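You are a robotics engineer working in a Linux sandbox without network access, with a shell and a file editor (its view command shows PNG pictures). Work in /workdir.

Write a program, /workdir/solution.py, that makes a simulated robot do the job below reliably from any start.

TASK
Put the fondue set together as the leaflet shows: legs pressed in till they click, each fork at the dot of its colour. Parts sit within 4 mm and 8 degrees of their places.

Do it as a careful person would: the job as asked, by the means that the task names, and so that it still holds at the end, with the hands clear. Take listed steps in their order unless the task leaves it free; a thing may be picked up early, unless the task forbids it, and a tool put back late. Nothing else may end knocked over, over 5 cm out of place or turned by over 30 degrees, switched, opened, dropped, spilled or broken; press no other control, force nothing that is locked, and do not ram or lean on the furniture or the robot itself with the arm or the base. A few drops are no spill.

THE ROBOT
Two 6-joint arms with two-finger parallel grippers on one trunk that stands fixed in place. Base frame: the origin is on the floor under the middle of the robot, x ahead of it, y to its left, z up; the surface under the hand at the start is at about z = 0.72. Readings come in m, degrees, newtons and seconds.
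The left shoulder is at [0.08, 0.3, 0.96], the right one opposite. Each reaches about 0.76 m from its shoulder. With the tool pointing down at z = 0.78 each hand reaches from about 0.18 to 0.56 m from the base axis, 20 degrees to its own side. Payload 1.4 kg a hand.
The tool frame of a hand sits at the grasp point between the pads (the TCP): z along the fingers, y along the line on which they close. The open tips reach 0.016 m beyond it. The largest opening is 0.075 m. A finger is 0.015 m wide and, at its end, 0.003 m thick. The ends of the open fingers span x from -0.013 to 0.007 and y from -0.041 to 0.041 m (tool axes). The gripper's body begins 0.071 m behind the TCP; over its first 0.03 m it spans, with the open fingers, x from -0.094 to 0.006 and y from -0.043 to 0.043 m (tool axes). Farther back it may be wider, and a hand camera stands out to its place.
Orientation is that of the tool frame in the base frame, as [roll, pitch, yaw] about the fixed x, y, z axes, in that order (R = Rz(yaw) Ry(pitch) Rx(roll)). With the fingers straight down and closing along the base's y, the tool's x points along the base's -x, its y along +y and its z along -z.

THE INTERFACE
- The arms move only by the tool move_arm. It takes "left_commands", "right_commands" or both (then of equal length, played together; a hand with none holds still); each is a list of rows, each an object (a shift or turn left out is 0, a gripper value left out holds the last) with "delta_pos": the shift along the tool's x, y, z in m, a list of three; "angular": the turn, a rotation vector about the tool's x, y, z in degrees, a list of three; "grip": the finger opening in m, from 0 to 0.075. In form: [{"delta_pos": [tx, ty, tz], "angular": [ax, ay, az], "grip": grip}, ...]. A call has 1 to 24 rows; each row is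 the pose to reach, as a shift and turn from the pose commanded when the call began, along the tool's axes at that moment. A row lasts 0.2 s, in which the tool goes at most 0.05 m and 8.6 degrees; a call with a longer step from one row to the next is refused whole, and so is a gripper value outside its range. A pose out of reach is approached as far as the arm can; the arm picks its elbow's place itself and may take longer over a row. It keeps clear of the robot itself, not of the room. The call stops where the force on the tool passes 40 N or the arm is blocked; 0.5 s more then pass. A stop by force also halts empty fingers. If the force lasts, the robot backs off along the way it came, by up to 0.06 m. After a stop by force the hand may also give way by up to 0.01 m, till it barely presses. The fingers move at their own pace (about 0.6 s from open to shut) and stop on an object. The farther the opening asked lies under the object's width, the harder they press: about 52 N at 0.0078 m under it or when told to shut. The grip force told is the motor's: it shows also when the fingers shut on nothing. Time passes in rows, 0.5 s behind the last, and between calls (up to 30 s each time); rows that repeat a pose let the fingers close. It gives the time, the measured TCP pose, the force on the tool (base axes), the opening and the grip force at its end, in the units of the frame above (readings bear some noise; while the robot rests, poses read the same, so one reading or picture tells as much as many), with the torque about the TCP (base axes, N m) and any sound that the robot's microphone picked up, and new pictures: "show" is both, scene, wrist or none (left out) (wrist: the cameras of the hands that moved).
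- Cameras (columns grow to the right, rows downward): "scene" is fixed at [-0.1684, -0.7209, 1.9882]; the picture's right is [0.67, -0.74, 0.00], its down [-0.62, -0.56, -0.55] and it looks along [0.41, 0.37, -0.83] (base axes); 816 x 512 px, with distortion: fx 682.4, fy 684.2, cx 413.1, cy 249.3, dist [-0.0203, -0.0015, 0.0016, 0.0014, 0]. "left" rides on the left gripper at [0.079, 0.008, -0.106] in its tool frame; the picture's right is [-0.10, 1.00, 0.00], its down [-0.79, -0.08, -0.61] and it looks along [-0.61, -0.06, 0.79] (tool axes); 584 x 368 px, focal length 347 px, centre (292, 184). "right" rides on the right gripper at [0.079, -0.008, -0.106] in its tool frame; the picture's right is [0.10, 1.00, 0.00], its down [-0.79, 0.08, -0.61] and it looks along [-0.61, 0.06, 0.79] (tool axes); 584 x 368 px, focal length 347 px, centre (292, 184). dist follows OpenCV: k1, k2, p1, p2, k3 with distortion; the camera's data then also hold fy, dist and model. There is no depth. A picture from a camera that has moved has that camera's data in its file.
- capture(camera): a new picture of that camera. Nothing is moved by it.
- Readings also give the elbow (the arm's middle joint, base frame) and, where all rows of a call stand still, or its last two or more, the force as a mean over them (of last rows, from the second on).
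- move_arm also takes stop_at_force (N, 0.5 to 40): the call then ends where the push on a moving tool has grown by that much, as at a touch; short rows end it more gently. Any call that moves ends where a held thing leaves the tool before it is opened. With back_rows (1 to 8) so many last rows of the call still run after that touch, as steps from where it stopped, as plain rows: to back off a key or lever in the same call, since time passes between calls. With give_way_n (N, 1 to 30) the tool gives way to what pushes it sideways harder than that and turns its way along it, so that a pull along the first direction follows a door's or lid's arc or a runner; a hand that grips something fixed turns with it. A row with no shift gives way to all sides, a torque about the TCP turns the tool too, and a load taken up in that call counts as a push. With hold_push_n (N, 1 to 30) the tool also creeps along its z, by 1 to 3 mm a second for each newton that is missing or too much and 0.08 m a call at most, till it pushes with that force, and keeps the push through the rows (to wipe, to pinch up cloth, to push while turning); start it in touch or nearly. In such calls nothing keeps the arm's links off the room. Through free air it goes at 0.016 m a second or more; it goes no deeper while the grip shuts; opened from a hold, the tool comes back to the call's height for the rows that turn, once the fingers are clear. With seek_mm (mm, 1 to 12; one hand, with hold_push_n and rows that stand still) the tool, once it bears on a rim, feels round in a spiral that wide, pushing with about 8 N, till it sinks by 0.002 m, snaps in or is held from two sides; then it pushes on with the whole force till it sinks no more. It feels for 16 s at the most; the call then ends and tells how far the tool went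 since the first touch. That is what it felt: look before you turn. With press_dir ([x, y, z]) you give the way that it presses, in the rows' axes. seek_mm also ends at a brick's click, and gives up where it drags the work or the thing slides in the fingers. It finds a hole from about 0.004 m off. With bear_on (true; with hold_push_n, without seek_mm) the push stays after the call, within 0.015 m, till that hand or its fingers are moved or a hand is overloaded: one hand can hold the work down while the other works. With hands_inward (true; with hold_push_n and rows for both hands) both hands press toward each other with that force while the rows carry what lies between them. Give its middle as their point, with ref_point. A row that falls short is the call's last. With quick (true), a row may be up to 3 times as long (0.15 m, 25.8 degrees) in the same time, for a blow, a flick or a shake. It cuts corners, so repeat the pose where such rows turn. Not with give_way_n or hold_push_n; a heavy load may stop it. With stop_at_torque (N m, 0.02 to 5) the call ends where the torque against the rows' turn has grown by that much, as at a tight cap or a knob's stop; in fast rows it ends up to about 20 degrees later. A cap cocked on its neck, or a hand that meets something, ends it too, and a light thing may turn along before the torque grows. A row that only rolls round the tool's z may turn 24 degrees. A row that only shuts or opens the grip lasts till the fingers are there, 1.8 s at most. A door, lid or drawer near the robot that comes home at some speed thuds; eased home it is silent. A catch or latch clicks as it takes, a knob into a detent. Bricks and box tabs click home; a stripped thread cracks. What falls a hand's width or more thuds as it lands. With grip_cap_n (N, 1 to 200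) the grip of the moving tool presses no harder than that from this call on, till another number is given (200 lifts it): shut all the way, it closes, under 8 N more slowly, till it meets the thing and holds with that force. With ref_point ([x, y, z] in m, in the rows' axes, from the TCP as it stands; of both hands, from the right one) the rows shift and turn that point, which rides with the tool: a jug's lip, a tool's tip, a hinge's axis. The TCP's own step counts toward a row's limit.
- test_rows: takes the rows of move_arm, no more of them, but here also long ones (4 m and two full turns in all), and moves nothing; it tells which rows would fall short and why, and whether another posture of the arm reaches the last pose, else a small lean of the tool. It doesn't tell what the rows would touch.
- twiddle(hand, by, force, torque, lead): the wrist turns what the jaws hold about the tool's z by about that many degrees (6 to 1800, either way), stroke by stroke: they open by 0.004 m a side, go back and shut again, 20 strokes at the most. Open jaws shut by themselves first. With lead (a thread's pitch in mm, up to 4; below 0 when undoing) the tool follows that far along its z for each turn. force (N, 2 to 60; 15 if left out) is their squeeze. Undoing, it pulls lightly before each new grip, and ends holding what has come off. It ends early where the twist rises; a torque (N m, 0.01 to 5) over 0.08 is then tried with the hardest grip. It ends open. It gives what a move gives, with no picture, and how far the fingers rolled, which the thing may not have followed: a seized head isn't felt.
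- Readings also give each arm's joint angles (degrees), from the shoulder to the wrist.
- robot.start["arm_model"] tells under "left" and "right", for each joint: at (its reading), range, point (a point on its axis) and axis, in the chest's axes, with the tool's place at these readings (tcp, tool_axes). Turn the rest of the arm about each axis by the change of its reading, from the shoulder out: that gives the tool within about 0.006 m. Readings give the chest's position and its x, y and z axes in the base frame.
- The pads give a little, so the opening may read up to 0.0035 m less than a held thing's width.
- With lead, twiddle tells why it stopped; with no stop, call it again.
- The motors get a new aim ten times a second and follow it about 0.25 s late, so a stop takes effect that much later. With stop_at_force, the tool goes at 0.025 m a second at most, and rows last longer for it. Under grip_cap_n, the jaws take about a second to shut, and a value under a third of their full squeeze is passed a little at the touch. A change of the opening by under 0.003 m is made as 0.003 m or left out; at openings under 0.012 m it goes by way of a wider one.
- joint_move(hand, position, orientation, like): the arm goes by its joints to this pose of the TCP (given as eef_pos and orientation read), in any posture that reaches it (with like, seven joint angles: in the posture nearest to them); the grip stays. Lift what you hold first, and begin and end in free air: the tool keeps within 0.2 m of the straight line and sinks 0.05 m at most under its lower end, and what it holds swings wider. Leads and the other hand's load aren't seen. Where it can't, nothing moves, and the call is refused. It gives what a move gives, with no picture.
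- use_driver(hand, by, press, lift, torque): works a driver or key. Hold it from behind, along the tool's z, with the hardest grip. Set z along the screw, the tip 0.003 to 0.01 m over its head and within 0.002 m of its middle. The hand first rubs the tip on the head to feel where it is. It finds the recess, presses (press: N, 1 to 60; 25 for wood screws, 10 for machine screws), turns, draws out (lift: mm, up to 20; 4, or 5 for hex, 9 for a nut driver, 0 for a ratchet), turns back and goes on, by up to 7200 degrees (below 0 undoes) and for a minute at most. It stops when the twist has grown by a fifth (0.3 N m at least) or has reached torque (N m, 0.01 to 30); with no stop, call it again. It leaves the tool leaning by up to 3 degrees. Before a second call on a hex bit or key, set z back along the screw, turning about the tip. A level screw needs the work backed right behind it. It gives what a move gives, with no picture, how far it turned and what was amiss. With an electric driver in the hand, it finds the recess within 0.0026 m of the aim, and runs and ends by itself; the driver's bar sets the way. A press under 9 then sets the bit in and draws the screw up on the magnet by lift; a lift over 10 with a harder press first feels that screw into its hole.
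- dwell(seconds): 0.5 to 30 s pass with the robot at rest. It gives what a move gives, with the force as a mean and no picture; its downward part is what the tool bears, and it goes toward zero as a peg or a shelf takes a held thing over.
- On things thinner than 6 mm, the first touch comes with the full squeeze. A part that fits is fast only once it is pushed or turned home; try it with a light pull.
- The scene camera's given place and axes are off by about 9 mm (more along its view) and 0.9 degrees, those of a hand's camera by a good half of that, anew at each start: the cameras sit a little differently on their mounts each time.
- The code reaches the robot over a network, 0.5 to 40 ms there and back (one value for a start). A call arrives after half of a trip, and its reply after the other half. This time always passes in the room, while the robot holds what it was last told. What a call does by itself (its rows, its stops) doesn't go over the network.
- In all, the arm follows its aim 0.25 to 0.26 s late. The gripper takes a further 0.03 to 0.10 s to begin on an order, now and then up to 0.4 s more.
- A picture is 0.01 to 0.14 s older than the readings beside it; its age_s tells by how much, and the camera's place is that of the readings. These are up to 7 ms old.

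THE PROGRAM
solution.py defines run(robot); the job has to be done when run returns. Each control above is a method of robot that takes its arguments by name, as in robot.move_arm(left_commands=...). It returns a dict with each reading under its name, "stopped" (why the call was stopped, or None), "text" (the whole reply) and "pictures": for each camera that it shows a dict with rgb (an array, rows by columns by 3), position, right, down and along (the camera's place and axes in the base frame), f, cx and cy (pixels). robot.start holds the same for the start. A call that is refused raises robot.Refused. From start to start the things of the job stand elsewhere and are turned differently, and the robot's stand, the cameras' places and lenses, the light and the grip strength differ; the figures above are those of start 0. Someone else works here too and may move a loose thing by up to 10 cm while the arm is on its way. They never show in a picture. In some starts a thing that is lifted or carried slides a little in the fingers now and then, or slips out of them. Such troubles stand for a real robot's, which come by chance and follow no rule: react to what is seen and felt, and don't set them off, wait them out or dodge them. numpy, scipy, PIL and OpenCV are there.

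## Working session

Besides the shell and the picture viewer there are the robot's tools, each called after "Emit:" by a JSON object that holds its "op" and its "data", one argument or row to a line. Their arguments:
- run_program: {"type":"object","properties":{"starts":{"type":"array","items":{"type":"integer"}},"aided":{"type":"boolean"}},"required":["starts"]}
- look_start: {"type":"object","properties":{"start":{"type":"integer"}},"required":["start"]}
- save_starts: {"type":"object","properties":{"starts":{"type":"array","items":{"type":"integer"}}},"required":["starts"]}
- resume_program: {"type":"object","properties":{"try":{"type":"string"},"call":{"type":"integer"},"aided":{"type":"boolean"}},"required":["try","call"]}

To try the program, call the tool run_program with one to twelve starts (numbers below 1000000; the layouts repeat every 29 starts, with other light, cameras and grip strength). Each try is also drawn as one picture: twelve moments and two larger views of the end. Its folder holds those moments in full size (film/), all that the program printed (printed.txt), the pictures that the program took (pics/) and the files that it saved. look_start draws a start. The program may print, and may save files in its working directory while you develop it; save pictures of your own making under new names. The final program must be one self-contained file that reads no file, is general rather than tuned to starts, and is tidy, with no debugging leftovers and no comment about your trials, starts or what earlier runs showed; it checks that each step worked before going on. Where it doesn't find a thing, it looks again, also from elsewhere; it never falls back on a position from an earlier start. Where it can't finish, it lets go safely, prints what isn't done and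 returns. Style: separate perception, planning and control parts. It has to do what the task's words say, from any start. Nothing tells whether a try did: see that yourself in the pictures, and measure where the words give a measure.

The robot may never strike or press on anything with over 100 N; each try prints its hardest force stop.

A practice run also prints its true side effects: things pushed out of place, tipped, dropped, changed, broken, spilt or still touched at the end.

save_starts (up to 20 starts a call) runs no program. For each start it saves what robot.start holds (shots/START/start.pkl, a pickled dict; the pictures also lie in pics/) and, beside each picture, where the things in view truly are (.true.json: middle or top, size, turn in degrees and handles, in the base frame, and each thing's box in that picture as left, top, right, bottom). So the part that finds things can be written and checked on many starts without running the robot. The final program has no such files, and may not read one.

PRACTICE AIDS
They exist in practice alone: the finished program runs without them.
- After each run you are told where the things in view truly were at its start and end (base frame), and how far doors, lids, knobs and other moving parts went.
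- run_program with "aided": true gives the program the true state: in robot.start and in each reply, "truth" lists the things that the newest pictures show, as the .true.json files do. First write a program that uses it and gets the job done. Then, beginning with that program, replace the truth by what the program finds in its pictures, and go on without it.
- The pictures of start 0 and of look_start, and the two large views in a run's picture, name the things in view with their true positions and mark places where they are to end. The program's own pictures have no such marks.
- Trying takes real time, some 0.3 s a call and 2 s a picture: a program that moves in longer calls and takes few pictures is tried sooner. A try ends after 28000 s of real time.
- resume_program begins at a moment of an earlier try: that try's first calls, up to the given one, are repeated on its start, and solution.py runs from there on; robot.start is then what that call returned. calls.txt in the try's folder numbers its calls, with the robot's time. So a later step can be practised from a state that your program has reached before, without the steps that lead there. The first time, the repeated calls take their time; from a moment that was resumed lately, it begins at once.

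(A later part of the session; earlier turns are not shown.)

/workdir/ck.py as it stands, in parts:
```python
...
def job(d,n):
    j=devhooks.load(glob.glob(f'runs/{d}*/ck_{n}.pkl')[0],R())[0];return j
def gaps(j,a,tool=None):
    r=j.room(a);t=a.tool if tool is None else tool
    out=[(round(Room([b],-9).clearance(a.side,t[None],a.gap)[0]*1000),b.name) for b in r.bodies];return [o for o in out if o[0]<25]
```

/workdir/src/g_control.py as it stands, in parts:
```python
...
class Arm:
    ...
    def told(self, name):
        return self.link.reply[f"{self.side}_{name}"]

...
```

Emit:
{"op": "run_program", "data": {
  "starts": [88,106,110,111,115]
}}

```text
start 88: the program ran to its end; ended at 1421 s after 885 calls; force stops 15, the hardest at 56 N; side effects: none; picture: runs/026_start88/film.png
truly, at the start (base frame, m): fondue base middle [0.385, -0.16, 0.799], turned -90.0 degrees; fondue burner middle [0.592, -0.231, 0.739], turned -11.0 degrees; fuel tin middle [0.187, -0.345, 0.743], turned 132.0 degrees; burner cover middle [0.59, -0.393, 0.738], turned 180.0 degrees; flame snuffer middle [0.371, -0.639, 0.733], turned -152.0 degrees; pot ring middle [0.292, -0.475, 0.736], turned -90.0 degrees; fondue pot middle [0.372, 0.233, 0.767], turned 67.0 degrees; splash guard middle [0.47, -0.48, 0.741], turned -90.0 degrees; sauce cup middle [0.234, 0.063, 0.746], turned 31.0 degrees; sauce cup middle [0.358, 0.085, 0.746], turned 2.0 degrees; sauce cup middle [0.709, 0.285, 0.737], turned 9.0 degrees; sauce cup middle [0.701, 0.131, 0.737], turned 99.0 degrees; red fondue fork middle [0.363, -0.587, 0.835], turned -90.0 degrees; orange fondue fork middle [0.255, -0.587, 0.835], turned -90.0 degrees; yellow fondue fork middle [0.435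, -0.587, 0.835], turned -90.0 degrees; green fondue fork middle [0.291, -0.587, 0.835], turned -90.0 degrees
truly, at the end (base frame, m): fondue base middle [0.389, -0.166, 0.799], turned -89.0 degrees; fondue burner middle [0.372, -0.167, 0.762], turned -30.0 degrees; burner cover middle [0.372, -0.167, 0.782], turned -143.0 degrees; pot ring middle [0.293, -0.476, 0.736], turned -90.0 degrees; fondue pot middle [0.368, 0.24, 0.767], turned 72.0 degrees; splash guard middle [0.471, -0.481, 0.741], turned -90.0 degrees; sauce cup middle [0.235, 0.062, 0.746], turned 31.0 degrees; sauce cup middle [0.359, 0.084, 0.746], turned 2.0 degrees; sauce cup middle [0.709, 0.285, 0.737], turned 9.0 degrees; sauce cup middle [0.701, 0.131, 0.737], turned 99.0 degrees; red fondue fork middle [0.364, -0.588, 0.835], turned -90.0 degrees; orange fondue fork middle [0.256, -0.588, 0.835], turned -90.0 degrees; yellow fondue fork middle [0.436, -0.588, 0.835], turned -90.0 degrees; green fondue fork middle [0.292, -0.588, 0.835], turned -90.0 degrees; blue fondue fork middle [0.4, -0.588, 0.835], turned -90.0 degrees; white fondue fork middle [0.328, -0.588, 0.835], turned -90.0 degrees
Trying again: the leg does not go into its place.
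Trying again: the leg does not go into its place.
Trying again: the leg does not go into its place.
Trying again: the leg is not where it was.
Trying again: the leg is not where it was.
Trying again: the leg does not go into its place.
Trying again: the leg is not where it was.
Trying again: the leg is not where it was.
Giving up: the leg does not go into its place.
Not in place: 1 x leg, 4 x cup, 6 x fork, 1 x ring, 1 x pot, 1 x guard.

start 106: the program ran to its end; ended at 133 s after 52 calls; force stops 0; side effects: none; picture: runs/026_start106/film.png
truly, at the start (base frame, m): fondue base middle [0.475, -0.1, 0.799], turned -90.0 degrees; fondue burner middle [0.714, -0.087, 0.735], turned 90.0 degrees; fuel tin middle [0.436, -0.587, 0.738], turned 25.0 degrees; burner cover middle [0.509, -0.301, 0.742], turned -90.0 degrees; flame snuffer middle [0.419, -0.3, 0.742], turned -90.0 degrees; pot ring middle [0.344, -0.414, 0.736], turned 174.0 degrees; fondue pot middle [0.419, 0.265, 0.767], turned 90.0 degrees; splash guard middle [0.558, -0.421, 0.741], turned -90.0 degrees; sauce cup middle [0.315, 0.102, 0.746], turned -69.0 degrees; sauce cup middle [0.469, 0.099, 0.746], turned 92.0 degrees; sauce cup middle [0.561, 0.1, 0.746], turned 41.0 degrees; sauce cup middle [0.677, 0.067, 0.742], turned 161.0 degrees; red fondue fork middle [0.451, -0.527, 0.835], turned -90.0 degrees; orange fondue fork middle [0.343, -0.527, 0.835], turned -90.0 degrees; yellow fondue fork middle [0.523, -0.528, 0.835], turned -90.0 degrees; green fondue fork middle [0.379, -0.527, 0.835], turned -90.0 degrees
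truly, at the end (base frame, m): fondue base middle [0.475, -0.1, 0.799], turned -90.0 degrees; fondue burner middle [0.714, -0.087, 0.735], turned 90.0 degrees; fuel tin middle [0.436, -0.587, 0.738], turned 25.0 degrees; burner cover middle [0.509, -0.301, 0.742], turned -90.0 degrees; flame snuffer middle [0.419, -0.3, 0.742], turned -90.0 degrees; pot ring middle [0.344, -0.414, 0.736], turned 174.0 degrees; fondue pot middle [0.419, 0.265, 0.767], turned 90.0 degrees; splash guard middle [0.558, -0.421, 0.741], turned -90.0 degrees; sauce cup middle [0.315, 0.102, 0.746], turned -69.0 degrees; sauce cup middle [0.469, 0.099, 0.746], turned 92.0 degrees; sauce cup middle [0.561, 0.1, 0.746], turned 41.0 degrees; sauce cup middle [0.677, 0.067, 0.742], turned 161.0 degrees; red fondue fork middle [0.451, -0.527, 0.835], turned -90.0 degrees; orange fondue fork middle [0.343, -0.527, 0.835], turned -90.0 degrees; yellow fondue fork middle [0.523, -0.528, 0.835], turned -90.0 degrees; green fondue fork middle [0.379, -0.527, 0.835], turned -90.0 degrees
Trying again: there is no way to take the burner.
Trying again: there is no way to take the burner.
Trying again: there is no way to take the burner.
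Giving up: there is no way to take the burner.
Not in place: 1 x burner, 1 x tin, 1 x cover, 1 x snuffer, 3 x leg, 4 x cup, 6 x fork, 1 x ring, 1 x pot, 1 x guard.

start 110: the program ran to its end; ended at 1736 s after 1173 calls; force stops 0; side effects: none; picture: runs/026_start110/film.png
truly, at the start (base frame, m): fondue base middle [0.449, -0.095, 0.799], turned -174.0 degrees; fondue burner middle [0.681, -0.256, 0.741], turned -120.0 degrees; fuel tin middle [0.35, -0.31, 0.747], turned -90.0 degrees; burner cover middle [0.52, -0.31, 0.742], turned -90.0 degrees; flame snuffer middle [0.43, -0.31, 0.742], turned -90.0 degrees; pot ring middle [0.392, -0.425, 0.736], turned -90.0 degrees; fondue pot middle [0.497, 0.322, 0.767], turned 176.0 degrees; splash guard middle [0.57, -0.43, 0.741], turned -90.0 degrees; sauce cup middle [0.339, 0.265, 0.746], turned -153.0 degrees; sauce cup middle [0.495, 0.124, 0.746], turned 55.0 degrees; sauce cup middle [0.779, 0.167, 0.737], turned 173.0 degrees; sauce cup middle [0.636, 0.139, 0.746], turned 84.0 degrees; red fondue fork middle [0.463, -0.537, 0.835], turned -90.0 degrees; orange fondue fork middle [0.355, -0.537, 0.835], turned -90.0 degrees; yellow fondue fork middle [0.535, -0.537, 0.835], turned -90.0 degrees; green fondue fork middle [0.391, -0.537, 0.835], turned -90.0 degrees
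truly, at the end (base frame, m): fondue base middle [0.457, -0.086, 0.799], turned -177.0 degrees; fondue burner middle [0.456, -0.068, 0.762], turned -98.0 degrees; burner cover middle [0.456, -0.069, 0.782], turned -61.0 degrees; pot ring middle [0.466, -0.062, 0.839], turned -57.0 degrees; fondue pot middle [0.473, -0.031, 0.876], turned 155.0 degrees; splash guard middle [0.457, -0.068, 0.92], turned -46.0 degrees; sauce cup middle [0.343, -0.073, 0.764], turned 157.0 degrees; sauce cup middle [0.57, -0.06, 0.764], turned -5.0 degrees; sauce cup middle [0.565, 0.025, 0.764], turned 126.0 degrees; sauce cup middle [0.339, 0.012, 0.764], turned 50.0 degrees; red fondue fork middle [0.553, -0.204, 0.853], turned 2.0 degrees; orange fondue fork middle [0.518, -0.205, 0.853], turned -55.0 degrees; yellow fondue fork middle [0.482, -0.207, 0.853], turned 3.0 degrees; green fondue fork middle [0.446, -0.209, 0.853], turned -47.0 degrees; blue fondue fork middle [0.41, -0.212, 0.853], turned -49.0 degrees; white fondue fork middle [0.374, -0.213, 0.853], turned -49.0 degrees
Trying again: the base is not where it was.
Trying again: the cup slipped out of the fingers.
The fondue set is put together.

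start 111: the program ran to its end; ended at 2404 s after 1376 calls; force stops 0; side effects: none; picture: runs/026_start111/film.png
truly, at the start (base frame, m): fondue base middle [0.485, -0.06, 0.799], turned -90.0 degrees; fondue burner middle [0.688, -0.282, 0.74], turned 10.0 degrees; fuel tin middle [0.293, -0.2, 0.744], turned -2.0 degrees; burner cover middle [0.52, -0.26, 0.742], turned -90.0 degrees; flame snuffer middle [0.43, -0.26, 0.742], turned -90.0 degrees; pot ring middle [0.392, -0.375, 0.736], turned -90.0 degrees; fondue pot middle [0.388, 0.307, 0.767], turned 101.0 degrees; splash guard middle [0.57, -0.38, 0.741], turned -90.0 degrees; sauce cup middle [0.318, 0.14, 0.746], turned 141.0 degrees; sauce cup middle [0.401, 0.155, 0.746], turned 165.0 degrees; sauce cup middle [0.738, 0.013, 0.737], turned 40.0 degrees; sauce cup middle [0.654, 0.135, 0.746], turned -157.0 degrees; red fondue fork middle [0.463, -0.487, 0.835], turned -90.0 degrees; orange fondue fork middle [0.355, -0.487, 0.835], turned -90.0 degrees; yellow fondue fork middle [0.535, -0.487, 0.835], turned -90.0 degrees; green fondue fork middle [0.391, -0.487, 0.835], turned -90.0 degrees
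truly, at the end (base frame, m): fondue base middle [0.464, -0.06, 0.799], turned -82.0 degrees; fondue burner middle [0.447, -0.061, 0.762], turned 47.0 degrees; burner cover middle [0.446, -0.062, 0.782], turned -72.0 degrees; flame snuffer middle [0.445, -0.063, 0.803], turned -53.0 degrees; pot ring middle [0.46, -0.061, 0.839], turned -82.0 degrees; fondue pot middle [0.451, -0.106, 0.876], turned 5.0 degrees; splash guard middle [0.447, -0.064, 0.92], turned -22.0 degrees; sauce cup middle [0.461, -0.174, 0.764], turned 79.0 degrees; sauce cup middle [0.43, 0.049, 0.764], turned 152.0 degrees; sauce cup middle [0.345, 0.036, 0.764], turned 113.0 degrees; sauce cup middle [0.376, -0.187, 0.764], turned 164.0 degrees; red fondue fork middle [0.574, 0.046, 0.853], turned 41.0 degrees; orange fondue fork middle [0.579, 0.011, 0.853], turned -35.0 degrees; yellow fondue fork middle [0.584, -0.025, 0.853], turned 16.0 degrees; green fondue fork middle [0.589, -0.06, 0.853], turned -34.0 degrees; blue fondue fork middle [0.594, -0.095, 0.853], turned -51.0 degrees
Trying again: the fork did not stay in its place.
Trying again: the pot did not stay in its place.
Trying again: the snuffer is nowhere to be seen.
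Trying again: there is no way to take the snuffer.
Trying again: there is no way to take the snuffer.
Trying again: there is no way to take the snuffer.
Giving up: there is no way to take the snuffer.
Not in place: 1 x snuffer, 1 x pot.

start 115: the program ran to its end; ended at 1166 s after 683 calls; force stops 12, the hardest at 67 N; side effects: fondue burner on the floor; fondue fuel on the floor; fondue cover on the floor; fondue snuffer on the floor; fondue cup3 broken; fondue base is still touched; picture: runs/026_start115/film.png
truly, at the start (base frame, m): fondue base middle [0.485, -0.06, 0.799], turned -90.0 degrees; fondue burner middle [0.682, -0.214, 0.74], turned -25.0 degrees; fuel tin middle [0.318, -0.255, 0.747], turned 156.0 degrees; burner cover middle [0.52, -0.26, 0.742], turned -90.0 degrees; flame snuffer middle [0.393, -0.262, 0.742], turned -58.0 degrees; pot ring middle [0.36, -0.399, 0.736], turned 179.0 degrees; fondue pot middle [0.346, 0.329, 0.767], turned 0.0 degrees; splash guard middle [0.57, -0.38, 0.741], turned -90.0 degrees; sauce cup middle [0.5, 0.291, 0.746], turned -32.0 degrees; sauce cup middle [0.48, 0.167, 0.746], turned 133.0 degrees; sauce cup middle [0.679, -0.087, 0.743], turned -15.0 degrees; sauce cup middle [0.66, 0.212, 0.746], turned -5.0 degrees; red fondue fork middle [0.463, -0.487, 0.835], turned -90.0 degrees; orange fondue fork middle [0.355, -0.487, 0.835], turned -90.0 degrees; yellow fondue fork middle [0.535, -0.487, 0.835], turned -90.0 degrees; green fondue fork middle [0.391, -0.487, 0.835], turned -90.0 degrees
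truly, at the end (base frame, m): fondue base middle [0.301, -0.116, 0.799], turned -34.0 degrees; pot ring middle [0.393, -0.458, 0.736], turned -131.0 degrees; fondue pot middle [0.346, 0.328, 0.767], turned 0.0 degrees; splash guard middle [0.57, -0.381, 0.741], turned -90.0 degrees; sauce cup middle [0.419, 0.08, 0.789], turned -8.0 degrees; red fondue fork middle [0.463, -0.488, 0.835], turned -90.0 degrees; orange fondue fork middle [0.354, -0.488, 0.836], turned -90.0 degrees; yellow fondue fork middle [0.535, -0.488, 0.835], turned -90.0 degrees; green fondue fork middle [0.392, -0.489, 0.837], turned -92.0 degrees; blue fondue fork middle [0.499, -0.488, 0.835], turned -90.0 degrees; white fondue fork middle [0.427, -0.487, 0.836], turned -85.0 degrees; stand leg middle [0.223, -0.126, 0.796], turned -64.0 degrees; maple work board middle [0.485, -0.061, 0.785], turned -90.0 degrees; shampoo bottle middle [0.64, 0.585, 0.764], turned -90.0 degrees
Trying again: the burner is not where it was.
Trying again: the base is not where it was.
Trying again: the fingers do not get to the cup.
Trying again: the fingers do not get to the cup.
Trying again: the fingers do not get to the cup.
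Trying again: the right hand was stopped: stopped in row 5 (right hand): the force on the tool passed its limit at 40 N (the readings are from after the stop); the commanded pose is now the measured one.
Trying again: the cup is not where it was.
Trying again: the right arm stopped on its way: stopped in row 7 (right hand): the force on the tool passed its limit at 40 N (the readings are from after the stop); the commanded pose is now the measured one.
Trying again: the right arm stopped on its way: stopped in row 3 (right hand): the force on the tool passed its limit at 49 N (the readings are from after the stop); the commanded pose is now the measured one.
Trying again: the right arm stopped on its way: stopped in row 3 (right hand): the force on the tool passed its limit at 67 N (the readings are from after the stop); the commanded pose is now the measured one.
Giving up: the right arm stopped on its way: stopped in row 4 (right hand): the force on the tool passed its limit at 48 N (the readings are from after the stop); the commanded pose is now the measured one.
Not in place: 1 x cup, 6 x fork, 1 x ring, 1 x pot, 1 x guard.
```

```bash
cd /workdir; ./lg 026_start115 '====|Trouble|DOUBT|MET|ELBOW|haul|BASE|drag|released|FOUND|PLACED|at grip|CHECK' 170 | head -120
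```

```text
[57] CHECKPOINT survey cpu 67 t 136
[57] ==== burner right 1.29 from [678.0,-214.8,726.9] lean 29.75 grip [-6.4,0.0,24.9] open 71.80
[61] Trouble the burner is not where it was
[62] CHECKPOINT trouble cpu 69 t 145
[81] FOUND burner 0.62 [682.6,-213.8,725.9] 13.74
[81] ==== burner right 1.43 from [682.6,-213.8,725.9] lean 42.50 grip [-6.1,0.0,23.6] open 71.80
[90] at grip [-0.1,-0.3,-0.2] [-3.9,-0.2,1.2]
[100] DOUBT right
[101] DOUBT left
[101] Trouble the base is not where it was
[102] CHECKPOINT trouble cpu 91 t 223
[110] BASE moved [-36.3,8.4,0.0] -9.22 at [449.4,-51.9,729.0] -9.29
[137] PLACED burner 0.78 [-1.1,0.4,-0.1] tilt 0.25 yaw 40.00
[138] CHECKPOINT placed cpu 108 t 280
[138] ==== tin right 0.28 from [318.8,-256.0,729.1] lean 10.43 grip [-2.9,0.0,42.8] open 62.70
[149] at grip [0.2,0.5,-0.4] [-1.5,-0.6,0.6]
[177] PLACED tin 0.77 [0.2,-0.3,0.4] tilt 0.68 yaw 50.00
[178] CHECKPOINT placed cpu 115 t 328
[178] ==== cover right 0.31 from [521.0,-261.0,729.3] lean 10.47 grip [-3.6,0.0,22.3] open 75.00
[185] ==== cover right 0.41 from [516.5,-263.9,727.7] lean 10.26 grip [-3.6,0.0,29.3] open 75.00
[192] at grip [0.2,0.2,-0.2] [0.2,-0.2,0.7]
[216] PLACED cover 0.68 [0.3,-0.2,0.0] tilt 0.14 yaw 40.00
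[217] CHECKPOINT placed cpu 127 t 384
[217] ==== snuffer right 0.01 from [393.2,-262.5,729.4] lean 10.74 grip [-3.4,0.0,27.3] open 34.60
[222] ==== snuffer right 0.01 from [394.2,-264.1,729.8] lean 13.84 grip [-3.4,0.0,27.3] open 34.60
[229] at grip [0.6,-0.4,0.9] [0.1,0.2,0.8]
[253] PLACED snuffer 0.61 [0.5,-0.8,0.7] tilt 2.62 yaw 40.03
[254] CHECKPOINT placed cpu 133 t 428
[254] ==== leg left 0.15 from [632.8,312.0,729.0] lean 30.00 grip [-4.9,0.0,61.3] open 31.40
[264] at grip [0.5,0.4,1.1] [0.1,1.0,0.9]
[291] PLACED leg 0.77 [-0.1,-0.1,0.3] tilt 0.18 yaw -30.00
[292] CHECKPOINT placed cpu 144 t 489
[292] ==== leg left 0.14 from [633.0,262.0,729.0] lean 30.00 grip [-4.9,0.0,61.3] open 31.40
[302] at grip [-0.5,0.5,-0.9] [2.6,-0.3,0.6]
[330] PLACED leg 0.70 [-0.1,0.1,-0.1] tilt 0.17 yaw -30.00
[331] CHECKPOINT placed cpu 149 t 541
[331] ==== leg left 0.15 from [632.7,362.0,729.0] lean 30.00 grip [-4.9,0.0,61.3] open 31.40
[341] at grip [-0.5,-0.3,-0.6] [-3.5,-0.7,0.5]
[368] PLACED leg 0.71 [-0.2,-0.1,0.2] tilt 0.28 yaw -40.00
[369] CHECKPOINT placed cpu 156 t 598
[369] ==== cup left 0.16 from [480.2,168.3,729.5] lean 31.23 grip [-3.9,0.0,35.3] open 73.00
[379] at grip [0.3,0.6,0.4] [-2.5,1.3,1.2]
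[402] PLACED cup 0.69 [0.5,0.6,-0.4] tilt 0.42 yaw -40.00
[403] CHECKPOINT placed cpu 164 t 644
[403] ==== cup left 0.02 from [501.3,293.0,729.5] lean 11.39 grip [-5.1,0.0,35.3] open 73.00
[414] at grip [0.4,-0.1,1.2] [-1.4,0.4,1.5]
[435] PLACED cup 0.63 [-0.8,-0.3,0.1] tilt 0.30 yaw -30.00
[436] CHECKPOINT placed cpu 173 t 689
[436] ==== cup left 0.30 from [661.0,213.1,729.6] lean 41.46 grip [-3.1,0.0,34.5] open 73.00
[446] at grip [-0.5,-0.2,0.8] [-0.8,0.0,0.4]
[467] PLACED cup 0.69 [0.7,0.1,-0.4] tilt 0.32 yaw -50.00
[468] CHECKPOINT placed cpu 183 t 736
[468] ==== cup right 1.40 from [677.0,-88.2,725.4] lean 50.65 grip [-2.3,0.0,31.6] open 73.00
[474] ==== cup right 3.63 from [677.2,-85.9,727.6] lean 49.18 grip [-10.3,0.0,31.6] open 73.00
[482] MET stopped in row 8 (right hand): the force on the tool passed its limit at 40 N (the readings are from after the stop); the commanded pose is now the measured one
[482] at grip [-13.5,-4.7,-15.7] [-0.3,-1.1,2.6]
[484] Trouble the fingers do not get to the cup
[485] CHECKPOINT trouble cpu 187 t 766
[493] FOUND cup 0.68 [676.6,-87.5,728.0] 16.84
[493] ==== haul [-52.0,0.0,0.0] ('left', array([45.37728228,  3.07307251, 73.08562517]), np.float64(40.0))
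[503] drag [-13.6,9.8,1.5] [11.0,3.0,-2.7] None
[504] drag [-35.8,5.9,2.8] [10.0,3.7,-6.0] None
[505] drag [-49.8,0.3,5.1] [12.2,2.2,-2.9] None
[507] dragged [3.2,4.9,-1.0] [5.1,3.2,2.1] 11.10
[508] released [-7.3,-4.6,-2.2] [-1.6,1.9,0.5]
[510] CHECKPOINT haul cpu 193 t 810
[517] BASE moved [1.8,-3.1,0.0] 4.92 at [403.5,-51.7,729.0] -1.86
[517] ==== haul [39.7,-2.7,0.0] ('right', array([45.37728228, -3.07307251, 73.08562517]), np.float64(40.0))
[525] drag [4.3,-3.1,0.5] [-13.0,-0.5,2.9] None
[526] drag [19.3,-12.0,2.2] [-11.8,-0.9,-2.4] None
[527] drag [31.8,-11.8,3.8] [-8.2,-1.4,-8.7] None
[528] drag [41.4,-6.5,3.4] [-11.3,-5.4,-4.8] None
[530] dragged [-1.1,-9.8,12.7] [0.5,1.3,-9.2] 11.10
[531] released [16.0,12.4,22.7] [1.9,1.3,-1.0]
[533] CHECKPOINT haul cpu 236 t 880
[539] BASE moved [6.3,9.6,0.0] -7.25 at [444.5,-58.6,729.0] -8.73
[539] ==== cup right 1.93 from [676.6,-87.5,728.0] lean 48.89 grip [-2.3,0.0,31.6] open 73.00
[544] ==== cup right 1.60 from [682.4,-85.4,728.0] lean 49.85 grip [-2.3,0.0,31.6] open 73.00
[552] MET stopped in row 7 (right hand): the force on the tool passed its limit at 40 N (the readings are from after the stop); the commanded pose is now the measured one
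[552] at grip [-9.1,1.5,-14.0] [1.9,-0.3,-2.1]
[554] Trouble the fingers do not get to the cup
[555] CHECKPOINT trouble cpu 248 t 920
[563] FOUND cup 0.70 [678.1,-88.6,726.8] 16.58
[563] ==== cup right 2.01 from [678.1,-88.6,726.8] lean 49.50 grip [-2.3,0.0,31.6] open 73.00
[568] ==== cup right 2.12 from [681.7,-84.7,727.7] lean 50.14 grip [-2.3,0.0,31.6] open 73.00
[576] MET None [0.2,0.4,5.2] 5.13 9.00
[576] at grip [7.9,2.4,9.2] [-5.2,-1.8,5.7]
[578] Trouble the fingers do not get to the cup
[579] CHECKPOINT trouble cpu 253 t 951
[591] FOUND cup 0.70 [674.2,-87.6,727.3] 16.89
[591] ==== cup right 3.40 from [674.2,-87.6,727.3] lean 49.32 grip [-2.3,0.0,31.6] open 73.00
[597] ==== cup right 2.80 from [679.4,-86.6,728.8] lean 49.00 grip [-2.3,0.0,31.6] open 73.00
[601] MET stopped in row 9 (right hand): the force on the tool passed its limit at 54 N (the readings are from after the stop); the commanded pose is now the measured one
[604] Trouble the right hand was stopped: stopped in row 5 (right hand): the force on the tool passed its limit at 40 N (the readings are from after the stop); the comman
[605] CHECKPOINT trouble cpu 261 t 994
[629] FOUND cup 0.63 [684.7,-82.1,723.0] 12.60
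[629] ==== cup right 2.49 from [684.7,-82.1,723.0] lean 53.06 grip [-2.3,0.0,31.6] open 73.00
[634] ==== cup right 2.33 from [688.5,-82.2,725.0] lean 50.28 grip [-2.3,0.0,31.6] open 73.00
[637] Trouble the cup is not where it was
[638] CHECKPOINT trouble cpu 283 t 1075
[660] FOUND cup 0.64 [696.6,-84.6,719.6] 1.51
[660] ==== cup right 1.07 from [696.6,-84.6,719.6] lean 46.30 grip [-2.4,0.0,33.9] open 73.00
[668] at grip [0.4,-0.4,0.2] [-4.9,-0.6,1.1]
[672] Trouble the right arm stopped on its way: stopped in row 7 (right hand): the force on the tool passed its limit at 40 N (the readings are from after the stop); the 
[673] CHECKPOINT trouble cpu 304 t 1148
[677] Trouble the right arm stopped on its way: stopped in row 3 (right hand): the force on the tool passed its limit at 49 N (the readings are from after the stop); the 
[678] CHECKPOINT trouble cpu 305 t 1159
[680] Trouble the right arm stopped on its way: stopped in row 3 (right hand): the force on the tool passed its limit at 67 N (the readings are from after the stop); the 
[681] CHECKPOINT trouble cpu 305 t 1162
[682] Trouble the right arm stopped on its way: stopped in row 4 (right hand): the force on the tool passed its limit at 48 N (the readings are from after the stop); the 
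```

View /workdir/runs/026_start115/film.png

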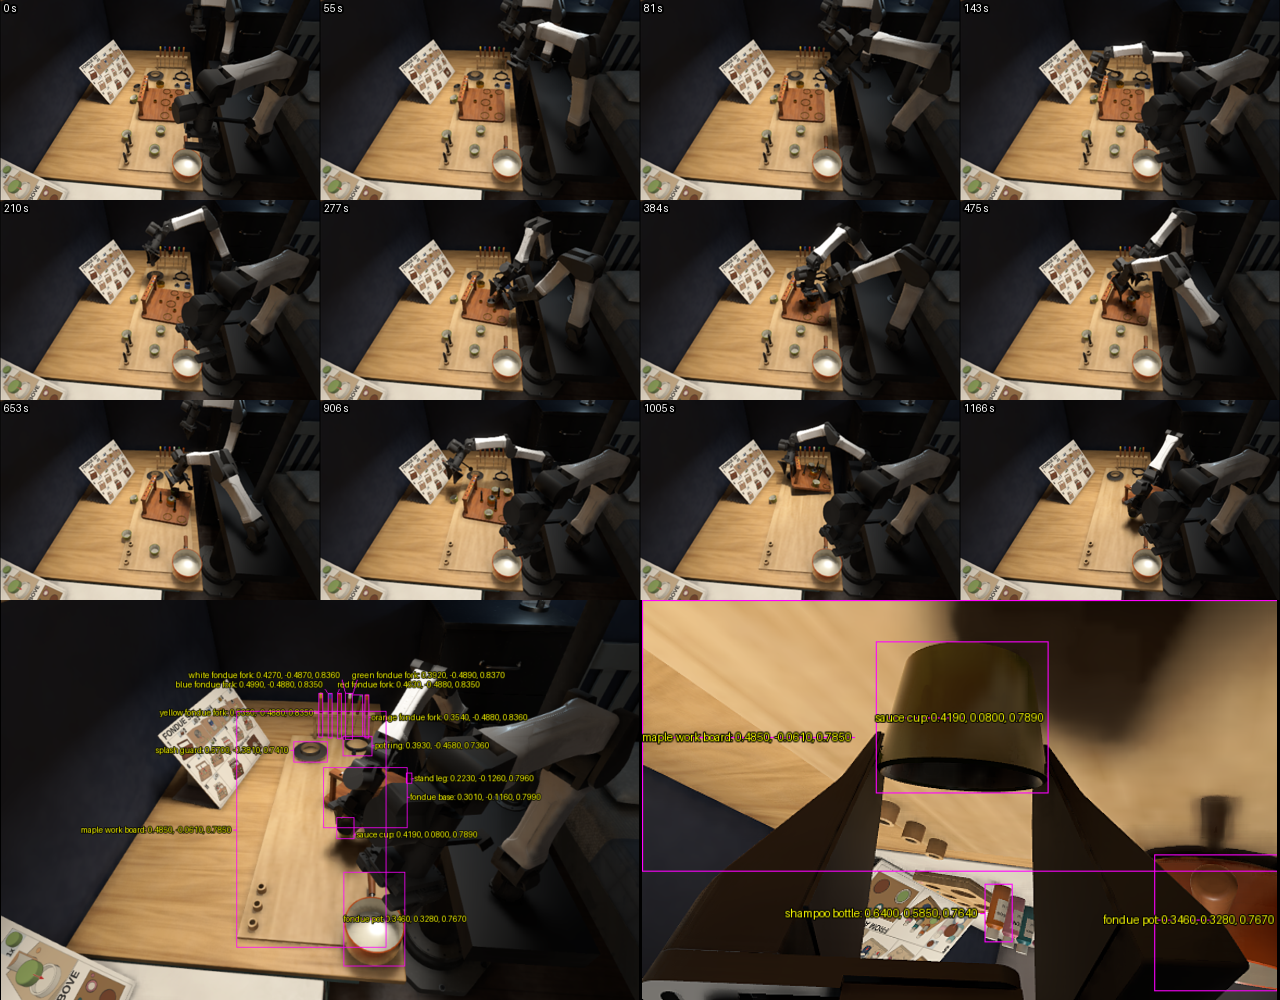

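```bash
cd /workdir && ./lg 026_start115 '.' 200 | awk -F'[][]' '$2>=468 && $2<=485'; ./rw 026_start115 469 485; echo; ./lg 026_start115 '.' 200 | awk -F'[][]' '$2>=591 && $2<=605'; ./rw 026_start115 592 606; ls runs/026_start115/shots | awk -F_ '$1>=468'
```

```text
[468] CHECKPOINT placed cpu 183 t 736
[468] ==== cup right 1.40 from [677.0,-88.2,725.4] lean 50.65 grip [-2.3,0.0,31.6] open 73.00
[474] inspect cup 0.71 moved [0.2,2.3,2.2] tilt 17.54
[474] ==== cup right 3.63 from [677.2,-85.9,727.6] lean 49.18 grip [-10.3,0.0,31.6] open 73.00
[477] inspect cup 0.66 moved [1.6,-3.0,-0.2] tilt 17.68
[481] inspect cup 0.65 moved [2.4,2.0,0.1] tilt 17.75
[482] MET stopped in row 8 (right hand): the force on the tool passed its limit at 40 N (the readings are from after the stop); the commanded pose is now the measured one [5.1,-0.1,1.0] 8.30 15.62
[482] at grip [-13.5,-4.7,-15.7] [-0.3,-1.1,2.6]
[484] Trouble the fingers do not get to the cup
[485] CHECKPOINT trouble cpu 187 t 766
469 {}[(l,9)]None [0.2597,-0.2847,0.8517] [0.3,0.1,0.5] 0.0284
470 {}[(l,20)]None [0.2598,-0.2847,0.8517] [-0.5,0.0,-1.1] 0.0284
471 {}[(r,1)]None [0.2601,-0.2845,0.8517] [0.6,0.2,-0.7] 0.0729
472 {}[(r,16)]None [0.5547,-0.2492,1.0445] [-0.7,-0.5,-0.5] 0.0729
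473 {}[(r,12)]None [0.6641,-0.1109,0.8072] [-4.5,-1.2,-0.2] 0.0729
475 {}[(r,1)]None [0.6642,-0.1108,0.8072] [-3.9,-0.1,0.5] 0.0729
476 {}[(r,1)]None [0.6659,-0.1138,0.8101] [-5.3,-0.8,0.5] 0.0729
478 {}[(r,1)]None [0.666,-0.1162,0.8098] [-6.4,-0.7,-0.6] 0.0729
479 {}[(r,4)]None [0.6711,-0.1072,0.7959] [-5.8,-0.8,0.9] 0.0729
480 {}[(r,5)]None [0.6751,-0.0968,0.7788] [-5.4,-1.0,1.6] 0.0729
482 {}[(r,8)]stoppedinrow8(righthand):theforceonthetoolpassedits [0.6672,-0.0959,0.7559] [-0.3,-1.1,2.6] 0.0728
483 {}[(r,1)]None [0.668,-0.0959,0.7588] [2.9,-0.1,4.7] 0.0728
484 {}[(r,8)]None [0.6665,-0.1157,0.81] [5.4,1.1,-1.3] 0.0729
485 econds:0.5}[]None [0.6654,-0.1159,0.8084] [5.3,1.2,-1.6] 0.0729

[591]   finding 0.70 [674.2,-87.6,727.3] 16.89
[591] FOUND cup 0.70 [674.2,-87.6,727.3] 16.89
[591] ==== cup right 3.40 from [674.2,-87.6,727.3] lean 49.32 grip [-2.3,0.0,31.6] open 73.00
[597] inspect cup 0.62 moved [5.2,1.0,1.5] tilt 17.26
[597] ==== cup right 2.80 from [679.4,-86.6,728.8] lean 49.00 grip [-2.3,0.0,31.6] open 73.00
[600] inspect cup 0.55 moved [7.1,4.8,0.3] tilt 16.35
[601] MET stopped in row 9 (right hand): the force on the tool passed its limit at 54 N (the readings are from after the stop); the commanded pose is now the measured one [0.4,0.2,-1.9] 6.60 26.85
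[604] Trouble the right hand was stopped: stopped in row 5 (right hand): the force on the tool passed its limit at 40 N (the readings are from after the stop); the commanded pose is now the measured o
[605] CHECKPOINT trouble cpu 261 t 994
592 {}[(r,1)]None [0.5135,0.0021,0.8867] [-0.1,-0.5,1.2] 0.0729
593 {}[(r,8)]None [0.5617,-0.0407,0.9493] [-3.1,-2.3,-1.0] 0.0729
594 {}[(r,10)]None [0.6902,-0.1477,0.9538] [-4.7,0.6,-0.2] 0.0729
595 {}[(r,6)]None [0.698,-0.0952,0.8448] [-6.3,-1.3,1.0] 0.0729
596 {}[(r,4)]None [0.6788,-0.0874,0.8055] [1.1,-0.4,-0.6] 0.0729
598 {}[(r,1)]None [0.6787,-0.0874,0.8047] [0.8,0.7,0.5] 0.0729
599 {}[(r,4)]None [0.6858,-0.0851,0.8163] [-5.2,-1.4,0.3] 0.0729
601 {}[(r,9)]stoppedinrow9(righthand):theforceonthetoolpassedits [0.6714,-0.0874,0.7679] [-4.8,-1.2,-1.6] 0.0729
602 {}[(r,7)]stoppedinrow5(righthand):theforceonthetoolpassedits [0.673,-0.0865,0.7637] [5.6,-0.3,-1.0] 0.0729
603 {}[(r,1)]None [0.6738,-0.0863,0.7648] [6.2,1.2,-1.6] 0.0729
604 {}[(r,8)]stoppedinrow6(righthand):theforceonthetoolpassedits [0.6738,-0.0862,0.7669] [-5.3,-1.3,-2.3] 0.0729
605 econds:0.5}[]None [0.6739,-0.0862,0.7743] [5.4,-0.2,-2.0] 0.0729
606 {}[(r,11)]None [0.5155,-0.0542,0.8976] [8.2,4.4,-2.7] 0.0729
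0474_inspect.pkl
0477_inspect.pkl
0481_inspect.pkl
0493_search.pkl
0517_base.pkl
0539_base.pkl
0544_inspect.pkl
0547_inspect.pkl
0551_inspect.pkl
0563_search.pkl
0568_inspect.pkl
0571_inspect.pkl
0575_inspect.pkl
0591_search.pkl
0597_inspect.pkl
0600_inspect.pkl
0616_search.pkl
0629_search.pkl
0634_inspect.pkl
0637_inspect.pkl
0650_search.pkl
0660_search.pkl
0664_inspect.pkl
0666_inspect.pkl
0671_measure.pkl
```

```bash
cd /workdir && cat show.py ck.py; ls runs/026_start115; sed -n '476,484p' runs/026_start115/calls.txt | cut -c1-400
```

```text
import os;os.environ['OMP_NUM_THREADS']='1'
import sys;sys.path.insert(0,'/workdir/src')
from j_job import *
from tools import draw,mont
import devhooks,glob
np.set_printoptions(precision=2,suppress=True,linewidth=170)
def pixels(d,v): v.rgb=cv2.imdecode(v.rgb,1)
def get(d,n):
    d=glob.glob(f'runs/{d}*')[0] if not d.startswith('runs') else d
    f=glob.glob(f'{d}/shots/{int(n):04d}_*.pkl')[0];V,B,O=devhooks.load(f)
    for v in V: pixels(d,v)
    return V,B,O,os.path.basename(f)[:-4]
if __name__=='__main__':
    # show.py RUN zoom n1 n2 ...   (zoom 1 = whole picture)
    d=sys.argv[1];z=int(sys.argv[2]);ims=[];lab=[]
    for n in sys.argv[3:]:
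        V,B,O,name=get(d,n)
        for v in V: ims.append(draw(v,B,O,z,(440,368) if z>1 else None));lab.append(name+v.tag[1][0])
    mont(ims,3 if z>1 else 2,'v/a.png',1,lab)
from show import *
class R: count=0
def job(d,n):
    j=devhooks.load(glob.glob(f'runs/{d}*/ck_{n}.pkl')[0],R())[0];return j
def gaps(j,a,tool=None):
    r=j.room(a);t=a.tool if tool is None else tool
    out=[(round(Room([b],-9).clearance(a.side,t[None],a.gap)[0]*1000),b.name) for b in r.bodies];return [o for o in out if o[0]<25]
calls.txt
ck_102.pkl
ck_138.pkl
ck_178.pkl
ck_217.pkl
ck_254.pkl
ck_292.pkl
ck_331.pkl
ck_369.pkl
ck_403.pkl
ck_436.pkl
ck_468.pkl
ck_485.pkl
ck_510.pkl
ck_533.pkl
ck_555.pkl
ck_57.pkl
ck_579.pkl
ck_605.pkl
ck_62.pkl
ck_638.pkl
ck_673.pkl
ck_678.pkl
ck_681.pkl
film
film.png
log.txt
pics
printed.txt
raw.txt
shots
solution.py
src
476 755.7 s move_arm
477 755.7 s capture
478 756.6 s move_arm
479 757.9 s move_arm
480 759.5 s move_arm
481 759.5 s capture
482 762.2 s move_arm
483 762.9 s move_arm
484 765.0 s move_arm
```

```bash
cd /workdir && python3 show.py 026_start115 1 474 481 597 600 && cat > t1.py <<'E'
from ck import *
j=job('026_start115',485)
for a in j.arms.values(): print(a.side,a.told('joint angles'),a.joints)
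print(j.scene.base.pose)
j=job('026_start115',605)
a=j.arms['right'];print(a.told('joint angles'),a.joints,gaps(j,a)); print(j.scene.base.pose)
print(j.link.reply['text'])
E
python3 t1.py; grep -E '^(482|601|602) ' runs/026_start115/raw.txt | cut -c1-900
```

```text
left [-29.2, 1.2, 0.0, 92.1, 69.3, 89.4, 0.0] [-29.21   1.15  92.19  69.26  89.4   -0.01]
right [8.8, 70.8, 0.0, 44.1, 24.1, 52.7, -19.0] [  8.78  70.92  43.9   24.33  52.68 -19.12]
[[ 0.99  0.16  0.    0.45]
 [-0.16  0.99  0.   -0.05]
 [ 0.    0.    1.    0.73]
 [ 0.    0.    0.    1.  ]]
[12.1, 81.1, 0.0, 30.4, 26.8, 57.4, -14.3] [ 12.07  81.08  30.47  26.85  57.35 -14.31] [(1, 'base'), (3, 'cup')]
[[ 0.99  0.15  0.    0.44]
 [-0.15  0.99  0.   -0.06]
 [ 0.    0.    1.    0.73]
 [ 0.    0.    0.    1.  ]]
t: 994.5
left_eef_pos: [0.3222, 0.4429, 1.029]
left_orientation: [-179.6, 17.7, -150.9]
left_force: [0.7, 0.0, 0.9]
left_mean force: [-0.1, -0.51, -0.06]
left_wrist_torque: [-0.01, 0.0, 0.02]
left_finger_gap: 0.04
left_grip_force: 0.0
left_joint angles: [-28.9, -0.1, 0.0, 93.1, 69.3, 89.6, 0.2]
left_elbow: [0.077, 0.309, 1.224]
right_eef_pos: [0.6739, -0.0862, 0.7743]
right_orientation: [160.2, 48.0, -149.8]
right_force: [5.4, -0.2, -2.0]
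right_mean force: [4.89, 0.52, -1.26]
right_wrist_torque: [0.01, -0.01, 0.01]
right_finger_gap: 0.0729
right_grip_force: 0.0
right_joint angles: [12.1, 81.1, 0.0, 30.4, 26.8, 57.4, -14.3]
right_elbow: [0.3352, -0.2409, 1.0011]
chest position: [-0.0, -0.0002, 0.9601]
chest axes: [[1.0, 0.0, 0.0], [0.0, 1.0, 0.0], [0.0, 0.0, 1.0]]
stops so far: 5, the hardest at 54 N
482 move_arm {} [('r', 8)] stopped in row 8 (right hand): the force on the tool passed its limit at 40 N (the readings are from after the stop); the commanded pose is now the measured one | t: 762.2 ; left_eef_pos: [0.3258, 0.4466, 1.0272] ; left_force: [0.8, -0.6, 0.6] ; left_finger_gap: 0.0662 ; left_grip_force: 0.2 ; right_eef_pos: [0.6672, -0.0959, 0.7559] ; right_force: [-0.3, -1.1, 2.6] ; right_finger_gap: 0.0728 ; right_grip_force: 0.1 ; stops so far: 1, the hardest at 40 N ; stopped in row 8 (right hand): the force on the tool passed its limit at 40 N (the readings are from after the stop); the commanded pose is now the measured one
601 move_arm {} [('r', 9)] stopped in row 9 (right hand): the force on the tool passed its limit at 54 N (the readings are from after the stop); the commanded pose is now the measured one | t: 989.4 ; left_eef_pos: [0.3222, 0.4429, 1.029] ; left_force: [0.0, -0.5, 0.5] ; left_finger_gap: 0.04 ; left_grip_force: 0.0 ; right_eef_pos: [0.6714, -0.0874, 0.7679] ; right_force: [-4.8, -1.2, -1.6] ; right_finger_gap: 0.0729 ; right_grip_force: 0.1 ; stops so far: 3, the hardest at 54 N ; stopped in row 9 (right hand): the force on the tool passed its limit at 54 N (the readings are from after the stop); the commanded pose is now the measured one
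602 move_arm {} [('r', 7)] stopped in row 5 (right hand): the force on the tool passed its limit at 40 N (the readings are from after the stop); the commanded pose is now the measured one | t: 990.9 ; left_eef_pos: [0.3222, 0.4429, 1.029] ; left_force: [0.1, 0.0, 0.7] ; left_finger_gap: 0.04 ; left_grip_force: 0.1 ; right_eef_pos: [0.673, -0.0865, 0.7637] ; right_force: [5.6, -0.3, -1.0] ; right_finger_gap: 0.0729 ; right_grip_force: 0.1 ; stops so far: 4, the hardest at 54 N ; stopped in row 5 (right hand): the force on the tool passed its limit at 40 N (the readings are from after the stop); the commanded pose is now the measured one
```

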